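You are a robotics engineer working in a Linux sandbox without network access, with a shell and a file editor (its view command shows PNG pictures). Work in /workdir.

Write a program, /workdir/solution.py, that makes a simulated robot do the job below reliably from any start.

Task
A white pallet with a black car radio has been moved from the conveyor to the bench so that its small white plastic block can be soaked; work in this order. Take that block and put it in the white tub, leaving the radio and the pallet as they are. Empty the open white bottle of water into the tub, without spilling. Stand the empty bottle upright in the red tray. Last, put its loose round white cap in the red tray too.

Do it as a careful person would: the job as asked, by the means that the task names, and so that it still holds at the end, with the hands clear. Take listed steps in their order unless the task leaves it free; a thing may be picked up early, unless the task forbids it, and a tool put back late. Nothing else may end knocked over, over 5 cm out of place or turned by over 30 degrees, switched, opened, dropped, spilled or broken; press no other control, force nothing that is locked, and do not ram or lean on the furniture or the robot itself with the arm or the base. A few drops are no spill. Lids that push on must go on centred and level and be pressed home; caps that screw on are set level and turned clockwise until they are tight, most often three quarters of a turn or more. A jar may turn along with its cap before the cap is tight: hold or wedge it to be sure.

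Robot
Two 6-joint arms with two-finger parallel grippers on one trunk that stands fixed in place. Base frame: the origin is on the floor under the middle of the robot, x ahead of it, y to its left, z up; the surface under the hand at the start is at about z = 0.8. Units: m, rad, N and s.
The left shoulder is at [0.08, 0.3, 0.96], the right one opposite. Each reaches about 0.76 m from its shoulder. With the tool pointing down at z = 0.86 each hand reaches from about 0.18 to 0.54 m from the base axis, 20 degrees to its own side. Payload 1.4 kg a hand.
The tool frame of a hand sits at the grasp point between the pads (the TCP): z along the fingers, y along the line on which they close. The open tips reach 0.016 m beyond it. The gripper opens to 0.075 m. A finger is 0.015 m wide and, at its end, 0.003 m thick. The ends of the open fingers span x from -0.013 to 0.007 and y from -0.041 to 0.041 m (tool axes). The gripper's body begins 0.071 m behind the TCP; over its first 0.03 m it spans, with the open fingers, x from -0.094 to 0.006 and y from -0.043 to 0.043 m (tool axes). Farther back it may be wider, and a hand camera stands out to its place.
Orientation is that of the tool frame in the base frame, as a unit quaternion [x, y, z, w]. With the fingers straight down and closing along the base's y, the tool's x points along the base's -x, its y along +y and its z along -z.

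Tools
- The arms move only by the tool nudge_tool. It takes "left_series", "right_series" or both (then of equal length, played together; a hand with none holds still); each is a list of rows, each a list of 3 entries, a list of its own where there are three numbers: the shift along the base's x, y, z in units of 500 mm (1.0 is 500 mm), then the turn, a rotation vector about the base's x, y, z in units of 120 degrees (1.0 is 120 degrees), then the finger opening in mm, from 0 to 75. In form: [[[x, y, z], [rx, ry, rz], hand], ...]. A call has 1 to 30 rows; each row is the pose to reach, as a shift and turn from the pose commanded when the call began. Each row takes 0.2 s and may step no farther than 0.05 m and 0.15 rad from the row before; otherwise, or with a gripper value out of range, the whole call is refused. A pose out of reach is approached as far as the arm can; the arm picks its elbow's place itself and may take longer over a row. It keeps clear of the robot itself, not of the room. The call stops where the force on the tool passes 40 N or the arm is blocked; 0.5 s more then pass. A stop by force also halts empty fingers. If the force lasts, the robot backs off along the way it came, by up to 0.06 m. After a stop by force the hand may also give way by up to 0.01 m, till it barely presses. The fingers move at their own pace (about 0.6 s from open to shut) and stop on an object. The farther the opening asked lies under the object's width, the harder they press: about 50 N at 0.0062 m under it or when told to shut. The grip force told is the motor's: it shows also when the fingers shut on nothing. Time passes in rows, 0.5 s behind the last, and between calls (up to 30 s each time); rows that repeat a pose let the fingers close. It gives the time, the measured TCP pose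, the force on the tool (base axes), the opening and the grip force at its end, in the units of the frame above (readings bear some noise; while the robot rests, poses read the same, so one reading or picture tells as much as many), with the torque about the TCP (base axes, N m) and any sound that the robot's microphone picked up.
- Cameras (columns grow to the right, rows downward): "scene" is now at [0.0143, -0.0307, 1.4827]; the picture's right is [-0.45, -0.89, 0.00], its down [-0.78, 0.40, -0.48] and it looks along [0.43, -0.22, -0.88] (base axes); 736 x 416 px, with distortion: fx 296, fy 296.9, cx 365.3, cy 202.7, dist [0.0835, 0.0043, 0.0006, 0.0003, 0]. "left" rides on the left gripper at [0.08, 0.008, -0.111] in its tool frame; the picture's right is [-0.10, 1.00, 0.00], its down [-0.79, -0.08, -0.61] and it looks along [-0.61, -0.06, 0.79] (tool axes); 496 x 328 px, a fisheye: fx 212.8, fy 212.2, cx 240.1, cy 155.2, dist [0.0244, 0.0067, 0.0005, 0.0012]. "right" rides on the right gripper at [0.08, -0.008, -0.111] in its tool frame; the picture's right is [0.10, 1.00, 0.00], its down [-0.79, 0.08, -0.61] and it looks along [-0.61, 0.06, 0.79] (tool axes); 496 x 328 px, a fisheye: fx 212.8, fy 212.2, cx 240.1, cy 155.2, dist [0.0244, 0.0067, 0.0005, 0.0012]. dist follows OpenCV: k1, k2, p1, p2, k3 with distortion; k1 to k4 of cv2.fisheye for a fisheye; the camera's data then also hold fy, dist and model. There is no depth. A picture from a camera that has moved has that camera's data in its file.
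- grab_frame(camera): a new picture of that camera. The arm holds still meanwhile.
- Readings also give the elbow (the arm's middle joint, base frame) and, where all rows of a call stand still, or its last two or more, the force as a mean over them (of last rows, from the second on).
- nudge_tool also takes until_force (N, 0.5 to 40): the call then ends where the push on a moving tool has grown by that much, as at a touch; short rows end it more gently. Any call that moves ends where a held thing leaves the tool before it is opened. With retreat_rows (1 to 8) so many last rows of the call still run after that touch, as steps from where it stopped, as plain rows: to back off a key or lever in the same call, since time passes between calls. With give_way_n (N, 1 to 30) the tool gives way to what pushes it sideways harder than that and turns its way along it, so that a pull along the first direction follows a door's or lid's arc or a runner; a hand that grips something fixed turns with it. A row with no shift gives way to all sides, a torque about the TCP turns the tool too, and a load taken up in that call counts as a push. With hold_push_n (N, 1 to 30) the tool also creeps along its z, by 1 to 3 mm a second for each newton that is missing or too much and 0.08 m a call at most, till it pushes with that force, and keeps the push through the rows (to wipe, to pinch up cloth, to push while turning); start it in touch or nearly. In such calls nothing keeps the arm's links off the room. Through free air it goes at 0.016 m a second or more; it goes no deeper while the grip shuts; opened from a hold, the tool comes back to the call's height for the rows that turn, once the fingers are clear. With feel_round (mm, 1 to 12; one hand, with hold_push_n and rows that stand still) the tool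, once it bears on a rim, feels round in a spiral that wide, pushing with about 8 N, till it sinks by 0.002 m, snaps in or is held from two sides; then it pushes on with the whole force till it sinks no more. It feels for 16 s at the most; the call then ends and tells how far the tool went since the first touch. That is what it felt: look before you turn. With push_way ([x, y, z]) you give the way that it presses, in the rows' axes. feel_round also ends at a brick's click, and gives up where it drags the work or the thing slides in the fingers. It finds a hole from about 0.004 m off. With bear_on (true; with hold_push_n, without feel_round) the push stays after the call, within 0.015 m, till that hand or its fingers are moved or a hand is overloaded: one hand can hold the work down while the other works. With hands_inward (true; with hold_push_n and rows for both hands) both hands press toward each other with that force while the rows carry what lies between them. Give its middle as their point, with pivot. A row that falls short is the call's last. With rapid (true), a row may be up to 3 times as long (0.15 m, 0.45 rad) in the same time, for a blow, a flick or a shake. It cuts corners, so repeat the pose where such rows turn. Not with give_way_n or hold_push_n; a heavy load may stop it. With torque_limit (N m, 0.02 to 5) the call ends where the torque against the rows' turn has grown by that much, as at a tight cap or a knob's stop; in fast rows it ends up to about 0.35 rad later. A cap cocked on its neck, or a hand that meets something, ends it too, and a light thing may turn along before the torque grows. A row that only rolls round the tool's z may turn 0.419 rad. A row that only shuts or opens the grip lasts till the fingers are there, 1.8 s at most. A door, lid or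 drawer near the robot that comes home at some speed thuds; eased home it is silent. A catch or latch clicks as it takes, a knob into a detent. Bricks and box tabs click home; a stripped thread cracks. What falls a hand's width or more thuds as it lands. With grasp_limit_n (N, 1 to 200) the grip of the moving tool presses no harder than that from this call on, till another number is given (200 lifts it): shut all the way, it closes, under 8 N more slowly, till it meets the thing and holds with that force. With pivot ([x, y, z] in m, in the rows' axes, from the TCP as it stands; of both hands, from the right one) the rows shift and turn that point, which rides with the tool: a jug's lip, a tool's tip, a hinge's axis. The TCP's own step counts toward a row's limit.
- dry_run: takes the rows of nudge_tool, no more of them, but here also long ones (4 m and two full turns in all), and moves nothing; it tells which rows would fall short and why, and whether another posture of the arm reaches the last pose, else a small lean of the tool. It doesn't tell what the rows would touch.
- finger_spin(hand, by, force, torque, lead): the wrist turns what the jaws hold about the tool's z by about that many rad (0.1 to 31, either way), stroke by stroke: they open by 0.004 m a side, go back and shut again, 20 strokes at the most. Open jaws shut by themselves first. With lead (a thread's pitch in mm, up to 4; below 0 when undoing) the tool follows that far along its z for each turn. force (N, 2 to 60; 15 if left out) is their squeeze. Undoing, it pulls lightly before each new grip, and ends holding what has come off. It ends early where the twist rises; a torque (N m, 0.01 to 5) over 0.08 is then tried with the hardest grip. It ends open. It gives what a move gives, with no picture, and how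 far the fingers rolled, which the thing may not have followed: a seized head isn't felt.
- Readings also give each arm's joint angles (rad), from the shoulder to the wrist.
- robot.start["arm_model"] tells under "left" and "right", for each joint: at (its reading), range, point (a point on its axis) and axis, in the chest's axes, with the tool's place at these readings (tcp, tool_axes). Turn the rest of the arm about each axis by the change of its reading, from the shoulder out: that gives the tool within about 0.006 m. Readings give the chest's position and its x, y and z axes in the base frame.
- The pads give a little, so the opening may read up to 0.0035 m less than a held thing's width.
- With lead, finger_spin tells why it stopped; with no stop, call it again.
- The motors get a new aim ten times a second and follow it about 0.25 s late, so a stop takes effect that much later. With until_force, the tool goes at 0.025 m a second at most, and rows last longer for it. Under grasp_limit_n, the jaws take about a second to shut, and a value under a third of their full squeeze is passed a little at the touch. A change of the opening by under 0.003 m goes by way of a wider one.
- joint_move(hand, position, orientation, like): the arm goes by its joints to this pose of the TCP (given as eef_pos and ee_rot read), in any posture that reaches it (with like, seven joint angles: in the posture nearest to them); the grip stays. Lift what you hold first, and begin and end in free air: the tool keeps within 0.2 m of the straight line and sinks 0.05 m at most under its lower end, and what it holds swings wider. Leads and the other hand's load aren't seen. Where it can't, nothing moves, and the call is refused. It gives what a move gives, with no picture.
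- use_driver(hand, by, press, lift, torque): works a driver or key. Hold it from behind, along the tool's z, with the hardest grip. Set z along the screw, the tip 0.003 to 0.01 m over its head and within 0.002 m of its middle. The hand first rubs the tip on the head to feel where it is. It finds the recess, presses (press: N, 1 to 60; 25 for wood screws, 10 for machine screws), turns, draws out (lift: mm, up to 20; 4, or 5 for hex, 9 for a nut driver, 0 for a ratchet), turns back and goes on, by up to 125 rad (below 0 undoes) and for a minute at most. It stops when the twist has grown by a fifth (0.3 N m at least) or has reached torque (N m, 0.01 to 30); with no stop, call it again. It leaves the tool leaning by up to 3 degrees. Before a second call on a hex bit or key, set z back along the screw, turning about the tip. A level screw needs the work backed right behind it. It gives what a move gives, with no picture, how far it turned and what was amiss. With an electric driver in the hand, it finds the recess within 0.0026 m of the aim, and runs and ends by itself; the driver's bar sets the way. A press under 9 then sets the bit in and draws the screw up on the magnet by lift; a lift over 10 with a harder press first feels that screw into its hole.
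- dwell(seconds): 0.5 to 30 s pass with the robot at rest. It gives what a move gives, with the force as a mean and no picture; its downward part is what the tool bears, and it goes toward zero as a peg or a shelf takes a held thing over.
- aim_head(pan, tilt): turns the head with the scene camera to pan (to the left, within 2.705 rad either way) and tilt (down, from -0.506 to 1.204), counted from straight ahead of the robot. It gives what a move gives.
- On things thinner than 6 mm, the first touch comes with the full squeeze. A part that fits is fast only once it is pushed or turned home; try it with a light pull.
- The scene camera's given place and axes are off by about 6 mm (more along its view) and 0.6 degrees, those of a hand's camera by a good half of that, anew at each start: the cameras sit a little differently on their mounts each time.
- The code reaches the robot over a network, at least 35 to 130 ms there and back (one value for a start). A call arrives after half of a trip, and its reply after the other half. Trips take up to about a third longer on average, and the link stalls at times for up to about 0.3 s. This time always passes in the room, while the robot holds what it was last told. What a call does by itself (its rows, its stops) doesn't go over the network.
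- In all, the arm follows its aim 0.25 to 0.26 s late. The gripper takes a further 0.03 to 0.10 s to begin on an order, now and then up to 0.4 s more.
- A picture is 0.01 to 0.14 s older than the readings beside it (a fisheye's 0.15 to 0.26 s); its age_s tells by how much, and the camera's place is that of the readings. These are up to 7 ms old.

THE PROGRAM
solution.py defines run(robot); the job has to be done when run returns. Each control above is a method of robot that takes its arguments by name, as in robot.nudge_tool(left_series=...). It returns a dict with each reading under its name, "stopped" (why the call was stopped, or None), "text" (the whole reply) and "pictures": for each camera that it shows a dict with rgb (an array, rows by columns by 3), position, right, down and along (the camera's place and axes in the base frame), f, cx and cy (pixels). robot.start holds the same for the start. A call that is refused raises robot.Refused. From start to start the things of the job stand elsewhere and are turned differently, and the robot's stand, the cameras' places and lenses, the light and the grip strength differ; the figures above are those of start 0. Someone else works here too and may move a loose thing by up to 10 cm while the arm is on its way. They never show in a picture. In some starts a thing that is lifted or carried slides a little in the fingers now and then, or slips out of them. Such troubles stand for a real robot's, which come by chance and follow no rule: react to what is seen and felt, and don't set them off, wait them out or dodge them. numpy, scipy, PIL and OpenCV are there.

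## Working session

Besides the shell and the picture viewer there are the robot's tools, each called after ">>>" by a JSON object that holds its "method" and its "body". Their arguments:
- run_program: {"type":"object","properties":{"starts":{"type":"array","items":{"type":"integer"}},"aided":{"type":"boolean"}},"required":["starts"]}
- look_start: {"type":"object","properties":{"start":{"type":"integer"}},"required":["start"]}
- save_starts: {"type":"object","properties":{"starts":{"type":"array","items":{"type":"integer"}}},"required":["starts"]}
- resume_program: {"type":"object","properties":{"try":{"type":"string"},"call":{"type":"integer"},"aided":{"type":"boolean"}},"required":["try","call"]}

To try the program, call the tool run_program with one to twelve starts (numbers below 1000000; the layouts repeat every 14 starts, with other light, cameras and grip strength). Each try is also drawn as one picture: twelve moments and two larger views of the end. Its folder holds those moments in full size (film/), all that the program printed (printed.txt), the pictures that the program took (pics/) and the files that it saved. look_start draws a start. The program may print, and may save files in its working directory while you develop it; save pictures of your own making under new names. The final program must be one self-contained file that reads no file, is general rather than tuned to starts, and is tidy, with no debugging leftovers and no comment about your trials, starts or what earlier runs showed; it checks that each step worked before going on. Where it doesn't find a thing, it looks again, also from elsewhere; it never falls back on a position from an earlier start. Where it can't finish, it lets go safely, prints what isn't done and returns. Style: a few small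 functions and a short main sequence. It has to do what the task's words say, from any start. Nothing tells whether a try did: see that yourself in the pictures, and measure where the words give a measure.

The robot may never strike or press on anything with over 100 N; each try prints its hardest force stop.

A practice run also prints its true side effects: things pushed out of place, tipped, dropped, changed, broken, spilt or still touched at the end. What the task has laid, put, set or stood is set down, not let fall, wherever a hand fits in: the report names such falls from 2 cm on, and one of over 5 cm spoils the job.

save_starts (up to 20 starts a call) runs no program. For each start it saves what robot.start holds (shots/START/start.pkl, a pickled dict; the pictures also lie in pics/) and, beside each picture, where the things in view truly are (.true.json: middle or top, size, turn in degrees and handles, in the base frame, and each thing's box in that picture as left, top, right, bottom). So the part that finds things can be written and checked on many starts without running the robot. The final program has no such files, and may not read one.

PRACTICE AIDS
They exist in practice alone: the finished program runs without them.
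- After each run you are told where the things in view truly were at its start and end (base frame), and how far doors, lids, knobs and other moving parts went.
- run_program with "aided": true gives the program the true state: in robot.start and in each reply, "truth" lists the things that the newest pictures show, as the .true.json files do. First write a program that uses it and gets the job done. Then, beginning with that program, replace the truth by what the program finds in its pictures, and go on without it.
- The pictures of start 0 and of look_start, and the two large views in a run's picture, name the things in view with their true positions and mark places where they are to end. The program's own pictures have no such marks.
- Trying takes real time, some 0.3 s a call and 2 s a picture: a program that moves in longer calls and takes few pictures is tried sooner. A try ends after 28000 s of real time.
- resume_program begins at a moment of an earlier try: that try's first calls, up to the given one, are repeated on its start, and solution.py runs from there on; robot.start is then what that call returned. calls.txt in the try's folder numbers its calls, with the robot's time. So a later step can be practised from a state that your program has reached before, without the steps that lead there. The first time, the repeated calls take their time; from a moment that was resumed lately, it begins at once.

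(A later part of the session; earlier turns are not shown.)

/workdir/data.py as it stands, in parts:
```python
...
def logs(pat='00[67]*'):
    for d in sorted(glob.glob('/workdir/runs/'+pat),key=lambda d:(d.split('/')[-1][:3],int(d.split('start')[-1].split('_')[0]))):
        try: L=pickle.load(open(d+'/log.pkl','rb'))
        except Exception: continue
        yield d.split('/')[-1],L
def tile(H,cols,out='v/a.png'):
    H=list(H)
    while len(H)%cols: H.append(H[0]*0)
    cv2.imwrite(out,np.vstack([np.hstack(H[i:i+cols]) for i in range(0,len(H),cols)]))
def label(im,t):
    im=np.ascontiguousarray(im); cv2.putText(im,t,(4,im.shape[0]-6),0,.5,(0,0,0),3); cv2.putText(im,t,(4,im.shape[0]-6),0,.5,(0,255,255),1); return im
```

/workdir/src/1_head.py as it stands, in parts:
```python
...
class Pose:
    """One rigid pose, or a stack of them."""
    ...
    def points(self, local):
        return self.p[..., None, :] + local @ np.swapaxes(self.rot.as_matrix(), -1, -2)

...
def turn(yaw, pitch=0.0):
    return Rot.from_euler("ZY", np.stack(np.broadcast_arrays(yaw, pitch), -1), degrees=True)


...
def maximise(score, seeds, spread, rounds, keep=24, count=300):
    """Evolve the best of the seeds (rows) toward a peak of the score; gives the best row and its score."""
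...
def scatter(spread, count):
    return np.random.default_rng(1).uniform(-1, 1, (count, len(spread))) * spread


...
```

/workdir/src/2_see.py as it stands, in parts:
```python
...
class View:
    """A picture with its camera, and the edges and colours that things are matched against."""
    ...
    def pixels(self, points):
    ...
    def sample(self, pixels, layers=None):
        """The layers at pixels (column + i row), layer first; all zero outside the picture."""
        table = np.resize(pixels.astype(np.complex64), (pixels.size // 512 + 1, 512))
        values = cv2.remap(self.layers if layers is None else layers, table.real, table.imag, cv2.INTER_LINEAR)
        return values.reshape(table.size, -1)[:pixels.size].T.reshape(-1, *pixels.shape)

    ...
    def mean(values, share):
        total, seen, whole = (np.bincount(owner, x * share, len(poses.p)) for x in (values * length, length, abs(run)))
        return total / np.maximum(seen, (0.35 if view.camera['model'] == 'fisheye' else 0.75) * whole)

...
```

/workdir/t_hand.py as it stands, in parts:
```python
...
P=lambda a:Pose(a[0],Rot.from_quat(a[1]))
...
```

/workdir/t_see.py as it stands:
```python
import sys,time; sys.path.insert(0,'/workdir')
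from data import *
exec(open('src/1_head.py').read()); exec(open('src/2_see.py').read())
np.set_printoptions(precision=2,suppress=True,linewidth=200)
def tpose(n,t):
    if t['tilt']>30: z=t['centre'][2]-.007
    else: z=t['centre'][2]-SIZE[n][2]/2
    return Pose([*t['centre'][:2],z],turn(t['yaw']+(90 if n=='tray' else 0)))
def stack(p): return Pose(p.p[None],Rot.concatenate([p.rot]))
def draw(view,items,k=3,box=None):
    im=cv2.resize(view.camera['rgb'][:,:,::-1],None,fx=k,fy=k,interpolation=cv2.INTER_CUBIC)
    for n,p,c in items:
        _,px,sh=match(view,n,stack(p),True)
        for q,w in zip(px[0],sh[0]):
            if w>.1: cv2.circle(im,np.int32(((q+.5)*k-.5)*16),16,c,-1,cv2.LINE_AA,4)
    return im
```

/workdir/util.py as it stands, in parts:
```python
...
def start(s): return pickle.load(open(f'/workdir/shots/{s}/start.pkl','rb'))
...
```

View /workdir/v/a.png

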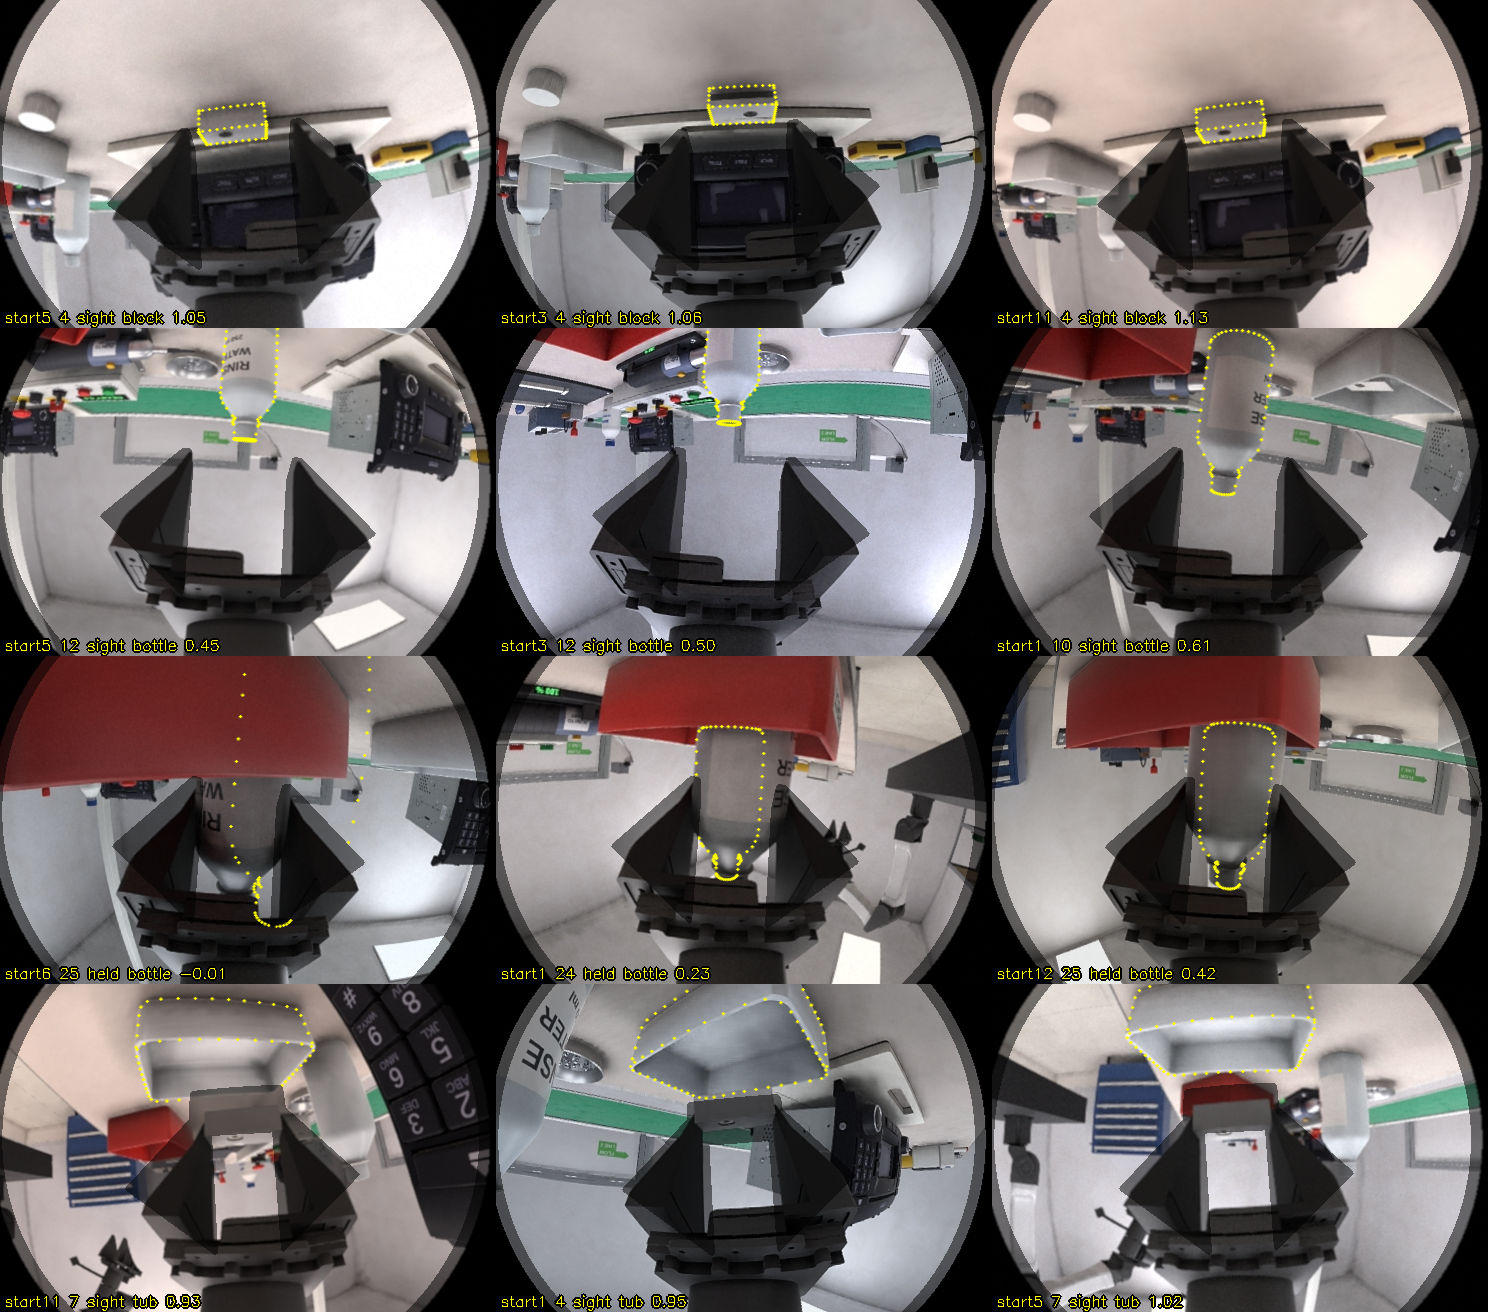

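```bash
cd /workdir && python3 - <<'E'
exec(open('t_hand.py').read().split("if __name__")[0])
R=pickle.load(open('v/hand.pkl','rb')); H=[]
D=dict(logs())
for n,i in (('007_start12',3),('007_start3',3),('007_start8',4),('007_start3',4)):
    r=[r for r in R if r['n']==n and r['i']==i][0]; l=D[n][i]; v=View(l['pic']); q=P(r['q']); k=6
    if n.endswith('t3'): q=q*Pose([0,0,0],turn(180.))
    im=cv2.resize(l['pic']['rgb'][:,:,::-1],None,fx=k,fy=k,interpolation=cv2.INTER_CUBIC)
    im=(255*(im/255.)**.8).astype(np.uint8)
    for side in (-.04,.04):
      for y in (-.013,0,.013,.026):
        for z,c in ((0,(0,0,255)),(.012,(255,0,0))):
            p=v.pixels(q.points(np.array([[side+(z>0)*side*.3,y,z]])))[0]; cv2.circle(im,(int((p.real+.5)*k),int((p.imag+.5)*k)),3,c,-1)
    c=v.pixels(q.p); x,y=int(c.real*k),int(c.imag*k)+40
    H.append(label(cv2.resize(im[y-250:y+250,x-500:x+500][::-1,::-1],(740,370),interpolation=cv2.INTER_AREA),n))
for n in ('007_start12','007_start8'):
    l=[l for l in D[n] if l['tag']=='final'][0]
    H.append(label(cv2.resize((255*(l['pic']['rgb'][90:190,140:340,::-1][::-1,::-1]/255.)**.6).astype(np.uint8),(740,370),interpolation=cv2.INTER_CUBIC),n))
tile(H,2)
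E
```

```text
(no output)
```

View /workdir/v/a.png

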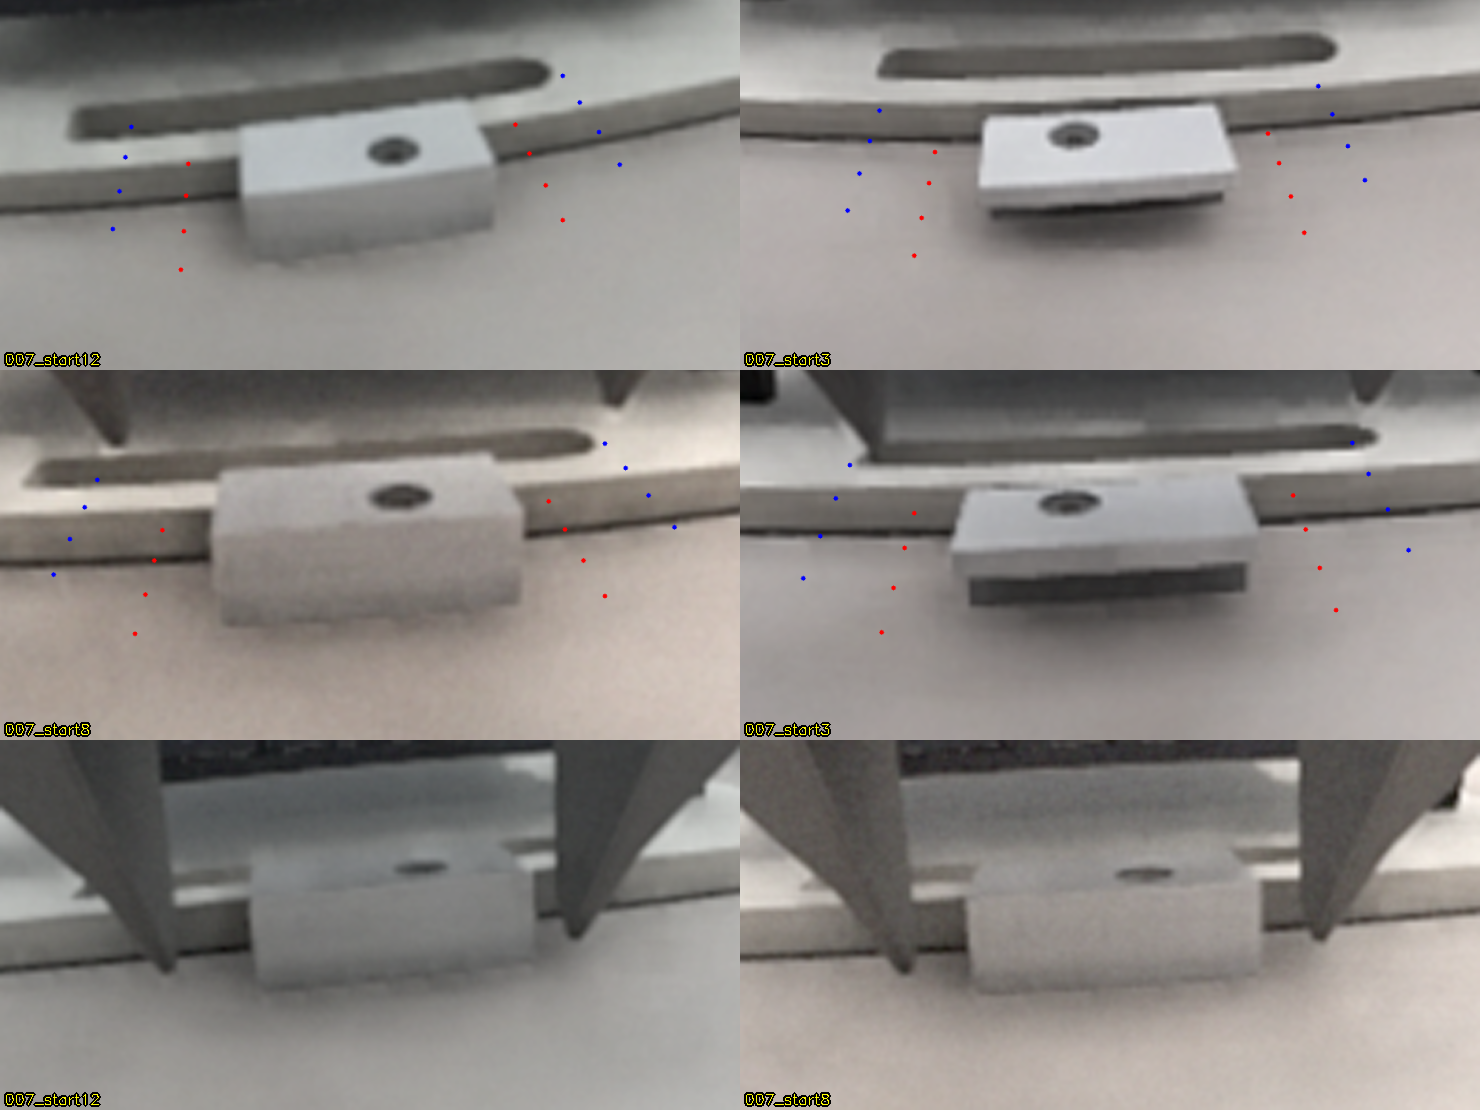

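```bash
cd /workdir && python3 - <<'E'
exec(open('t_hand.py').read().split("if __name__")[0])
H=[]
for n,L in logs():
    l=[l for l in L if l['tag']=='sight' and l['name']=='bottle']
    if not l: continue
    l=l[0]; v=View(l['pic']); h=P(l['hand']); w=l['width']/2; k=5
    im=cv2.resize(l['pic']['rgb'][:,:,::-1],None,fx=k,fy=k,interpolation=cv2.INTER_CUBIC)
    g=cv2.GaussianBlur(l['pic']['rgb'].mean(2),(0,0),.6); line=n; tips=[]
    for side in (-1,1):
        for x,y,z,c in ((.007,0,.016,(0,0,255)),(.007,.003,.016,(0,0,255)),(-.013,0,.016,(0,255,0)),(.007,0,0,(255,0,0)),(.007,0,-.02,(255,0,0))):
            p=v.pixels(h.points(np.array([[x,side*(w+y),z]])))[0]; cv2.circle(im,(int((p.real+.5)*k),int((p.imag+.5)*k)),2,c,-1)
        p=v.pixels(h.points(np.array([[.007,side*(w+.0015),.016]])))[0]
        x0,y0=int(p.real)-15,int(p.imag)-15
        m=(g[y0:y0+40,x0:x0+31]<.5*np.median(g[y0:y0+10,x0:x0+31])+.5*np.percentile(g[y0+20:y0+40,x0:x0+31],15)).astype(np.uint8)
        nn,lab=cv2.connectedComponents(m); big=np.bincount(lab[-1])[1:].argmax()+1; yy,xx=np.nonzero(lab==big)
        tips.append(xx[yy<=yy.min()+1].mean()+x0+1j*(yy.min()+y0)-p)
    print(n,'mean px',np.round(np.mean(tips),1),'spread',np.round(tips[1]-tips[0],1))
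    H.append(label(cv2.resize(im[100*k:165*k,160*k:320*k],(496,200),interpolation=cv2.INTER_AREA),n))
tile(H,3)
E
```

```text
006_start1 mean px (1.4-1j) spread (-1.2+0.5j)
006_start2 mean px (3.5+4.4j) spread (-6.4-0.3j)
007_start3 mean px (-8.1-6.7j) spread (6.5+16.6j)
007_start4 mean px (0.4+5.2j) spread (-2.3-0.5j)
007_start5 mean px (2+1j) spread (-2+0.5j)
007_start6 mean px (-0.2+8.2j) spread (2.4-0.3j)
007_start7 mean px (0.2+1.5j) spread (6+0.9j)
007_start8 mean px (-2.3-0.5j) spread (3.2+1.6j)
007_start9 mean px (0.5+3.2j) spread (2-0.2j)
007_start10 mean px (0.9-0.1j) spread (0.6+0.8j)
007_start11 mean px (0.1+2.7j) spread (1.5-0.4j)
007_start12 mean px (-0.6+2.9j) spread (3.2+0.9j)
```

View /workdir/v/a.png

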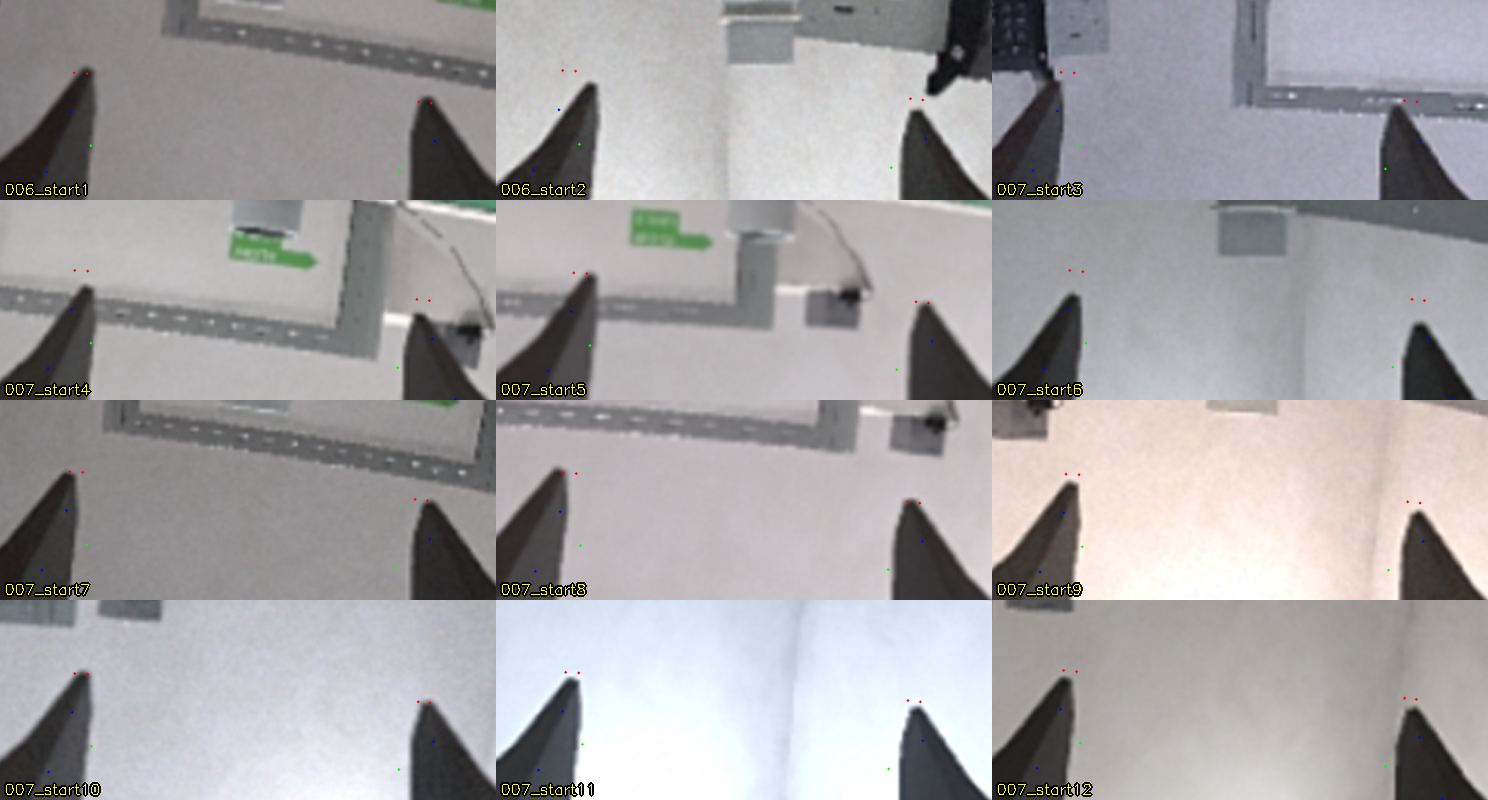

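```bash
cd /workdir && cat > t_fing.py <<'E'
exec(open('t_hand.py').read().split("if __name__")[0])
from util import start
def score(v,hand,w,tip,shifts):
    line=np.concatenate([np.linspace(a,b,7)[:-1] for a,b in zip(tip,tip[1:])]+[tip[-1:]])+[0,w/2,0]
    tot=0
    for side in (1,-1):
        px=v.pixels(hand.points((line*[1,side,1]+shifts[:,None]).reshape(-1,3))).reshape(len(shifts),-1)
        run=np.diff(px); mid=px[:,:-1]+run/2; out=side*1j*run/abs(run)
        a,b=v.sample(mid+out)[2],v.sample(mid-out)[2]
        tot=tot+(np.tanh(a-b)*np.sqrt(abs(run))).sum(1)/np.sqrt(abs(run)).sum(1)
    return tot/2
def cal(v,hand,w,tip):
    sp=np.array([.01,.008,.012])
    return maximise(lambda r:score(v,hand,w,tip,r),scatter(sp,2000),sp/4,10,count=150)
TIP=np.array([(-.022,0,-.005),(-.01,0,.015),(.005,0,.015),(.005,.003,.015),(.006,.0135,-.02)])
if __name__=='__main__':
  D=[]
  for n,L in logs():
    l=[l for l in L if l['tag']=='sight' and l['name']=='bottle']
    if l: l=l[0]; D.append((n,View(l['pic']),P(l['hand']),l['width']))
  from scipy.optimize import minimize
  tip=TIP.copy()
  for it in range(3):
    S=[cal(v,h,w,tip) for n,v,h,w in D]; B=np.array([b for b,s in S]); print(np.mean([s for b,s in S]),B.mean(0)*1e3,B.std(0)*1e3)
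    def mk(p):
        t=TIP.copy(); t[0,0]+=p[0]; t[1,0]+=p[1]; t[3,1]+=p[2]; t[4,1]+=p[3]; t[2:4,0]+=p[4]; return t
    Bc=B-B.mean(0)*[1,0,1]*.5
    r=minimize(lambda p:-np.mean([score(v,h,w,mk(p/1e3),b[None])[0] for (n,v,h,w),b in zip(D,Bc)]),np.zeros(5)+.1,method='Powell'); tip=mk(r.x/1e3); print(r.fun,(tip*1e3).tolist())
  for n,v,h,w in D:
    b,s=cal(v,h,w,tip); st=start(int(n[9:])); line=f'{n} {b*1e3} {s:.2f}'
    for side in ('right','left'):
        b,s=cal(View(st['pictures'][side]),Pose(st[side+'_eef_pos'],Rot.from_quat(st[side+'_ee_rot'])),st[side+'_width'],tip); line+=f' | {side} {b*1e3} {s:.2f}'
    print(line)
E
OMP_NUM_THREADS=1 python3 t_fing.py
```

```text
0.05996087027398749 [ 7.97  1.12 -0.5 ] [11.35 14.44 13.71]
-0.07321263984014688 [[-4.9851905794194575, 0.0, -5.0], [-8.488062001318221, 0.0, 15.0], [8.663503715292922, 0.0, 15.0], [8.663503715292922, 3.039916169335257, 15.0], [6.0, 14.078388270010267, -20.0]]
0.11702052499785376 [7.8  1.68 2.64] [2.72 8.15 5.21]
-0.05276544542453531 [[-1625.2606446326802, 0.0, -5.0], [-6.507548693539882, 0.0, 15.0], [-1.7981097194304023, 0.0, 15.0], [-1.7981097194304023, -4.718447854656915e-13, 15.0], [6.0, 2.8586558477509216, -20.0]]
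0.08263071722319017 [ 1.83 -0.64  2.4 ] [8.63 5.13 4.41]
-0.015003240703482466 [[-33.069960664352124, 0.0, -5.0], [-5.950676908960366, 0.0, 15.0], [7.125019130144575, 0.0, 15.0], [7.125019130144575, 3.9124021737480756, 15.0], [6.0, 12.811282487508564, -20.0]]
006_start1 [  7.94 -16.27   0.75] 0.05 | right [-10.75  13.3   -4.18] 0.07 | left [ 7.6  19.57  8.05] 0.04
006_start2 [7.36 8.36 1.22] 0.10 | right [21.7  -5.06 14.4 ] 0.08 | left [-0.32 -5.79 -6.53] 0.04
007_start3 [  3.91 -14.15  -6.66] 0.08 | right [1.12 8.99 9.6 ] 0.04 | left [ -1.79  -6.79 -11.88] 0.04
007_start4 [ 14.54 -16.17 -29.49] 0.07 | right [-18.3   16.37  -6.78] 0.05 | left [-0.7  -4.38 -8.74] 0.04
007_start5 [-7.09 -9.19 15.68] 0.07 | right [  5.62  -9.23 -11.29] 0.05 | left [  5.13 -11.88   8.39] 0.03
007_start6 [-7.2   7.98 -2.64] 0.04 | right [-16.41  16.34  -5.05] 0.06 | left [ 3.51 16.94 -2.11] 0.07
007_start7 [ 17.89  16.53 -14.89] 0.07 | right [ -8.3  -14.55 -13.33] 0.10 | left [-4.83 -6.15 -4.12] 0.04
007_start8 [ 2.42  6.98 -3.23] 0.04 | right [ -2.88   7.5  -12.64] 0.04 | left [ 15.81  23.9  -30.04] 0.06
007_start9 [12.27 -8.61 -6.67] 0.05 | right [-28.4  -21.65   4.48] 0.07 | left [ -3.98   8.09 -10.1 ] 0.03
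007_start10 [16.43 19.99 17.78] 0.06 | right [ 7.22 16.8  -0.02] 0.05 | left [ 6.6  15.95  9.66] 0.07
007_start11 [ -2.24 -14.71  -0.69] 0.04 | right [  6.43  -4.6  -10.48] 0.05 | left [  7.88 -11.59 -21.25] 0.04
007_start12 [-2.11  8.64  6.33] 0.04 | right [-4.83  6.32 -3.9 ] 0.11 | left [ -7.1  -10.26  -3.72] 0.04/workdir/t_fing.py:8: RuntimeWarning: invalid value encountered in divide
  run=np.diff(px); mid=px[:,:-1]+run/2; out=side*1j*run/abs(run)
```

```bash
cd /workdir && sed -i 's/out=side\*1j/out=-side*1j/' t_fing.py && OMP_NUM_THREADS=1 python3 t_fing.py
```

```text
0.4945418007641423 [-1.35  0.41 -3.67] [2.85 1.55 3.52]
-0.6208134586800543 [[-21.787407350798283, 0.0, -5.0], [-6.470559916020926, 0.0, 15.0], [8.636215835081785, 0.0, 15.0], [8.636215835081785, 4.268443237753772e-10, 15.0], [6.0, 10.988149661014129, -20.0]]
0.6293918263504809 [-0.67  0.31 -1.67] [2.73 1.51 3.43]
-0.6468450593789251 [[-21.436031903989424, 0.0, -5.0], [-5.270482006253985, 0.0, 15.0], [6.532410814159763, 0.0, 15.0], [6.532410814159763, 1.7966696964513875, 15.0], [6.0, 10.104425522541652, -20.0]]
0.6490680593708725 [-0.3   0.33 -0.94] [2.79 1.53 3.55]
-0.6486831281341572 [[-20.947003152980365, 0.0, -5.0], [-5.089588132984896, 0.0, 15.0], [6.1467391479283275, 0.0, 15.0], [6.1467391479283275, 1.9832928705308517, 15.0], [6.0, 9.749085074170567, -20.0]]
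006_start1 [0.85 1.13 2.63] 0.60 | right [1.02 0.81 1.31] 0.34 | left [ 5.5  -0.12 -1.18] 0.69
006_start2 [-6.08  3.42  7.16] 0.71 | right [-4.69  2.66  6.63] 0.42 | left [ 1.31  0.67 -3.07] 0.57
007_start3 [-1.01 -2.75  0.68] 0.61 | right [-1.01 -3.02  0.29] 0.43 | left [-0.87  1.46 -1.4 ] 0.67
007_start4 [-4.    1.02  2.02] 0.60 | right [-3.53  0.33  2.99] 0.42 | left [ 1.29  2.7  -3.35] 0.57
007_start5 [-0.47  1.8   2.21] 0.58 | right [-0.81  1.69  2.73] 0.53 | left [ 2.21  0.27 -0.11] 0.57
007_start6 [-2.44  0.22 -4.49] 0.73 | right [-2.76  0.7  -3.64] 0.58 | left [-3.    0.74 -2.68] 0.63
007_start7 [ 4.35 -0.06 -5.95] 0.63 | right [ 3.8   0.06 -6.37] 0.45 | left [-1.39  2.65 -1.56] 0.61
007_start8 [ 3.38 -1.76 -2.56] 0.62 | right [ 2.59 -2.63 -1.99] 0.36 | left [ 0.67 -1.58 -2.78] 0.63
007_start9 [ 0.65  0.4  -2.97] 0.69 | right [ 0.04 -0.1  -1.44] 0.28 | left [-0.29 -1.8   3.22] 0.64
007_start10 [ 1.49  0.55 -0.38] 0.63 | right [ 1.23  0.25 -0.11] 0.40 | left [ 1.62  0.78 -4.4 ] 0.63
007_start11 [ 0.55  0.43 -1.75] 0.71 | right [ 0.94 -0.45 -1.  ] 0.33 | left [-4.76  2.1  -0.98] 0.59
007_start12 [ 1.26 -0.29 -3.72] 0.69 | right [ 1.97 -0.65 -2.32] 0.50 | left [-0.5   0.2  -1.71] 0.59
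```

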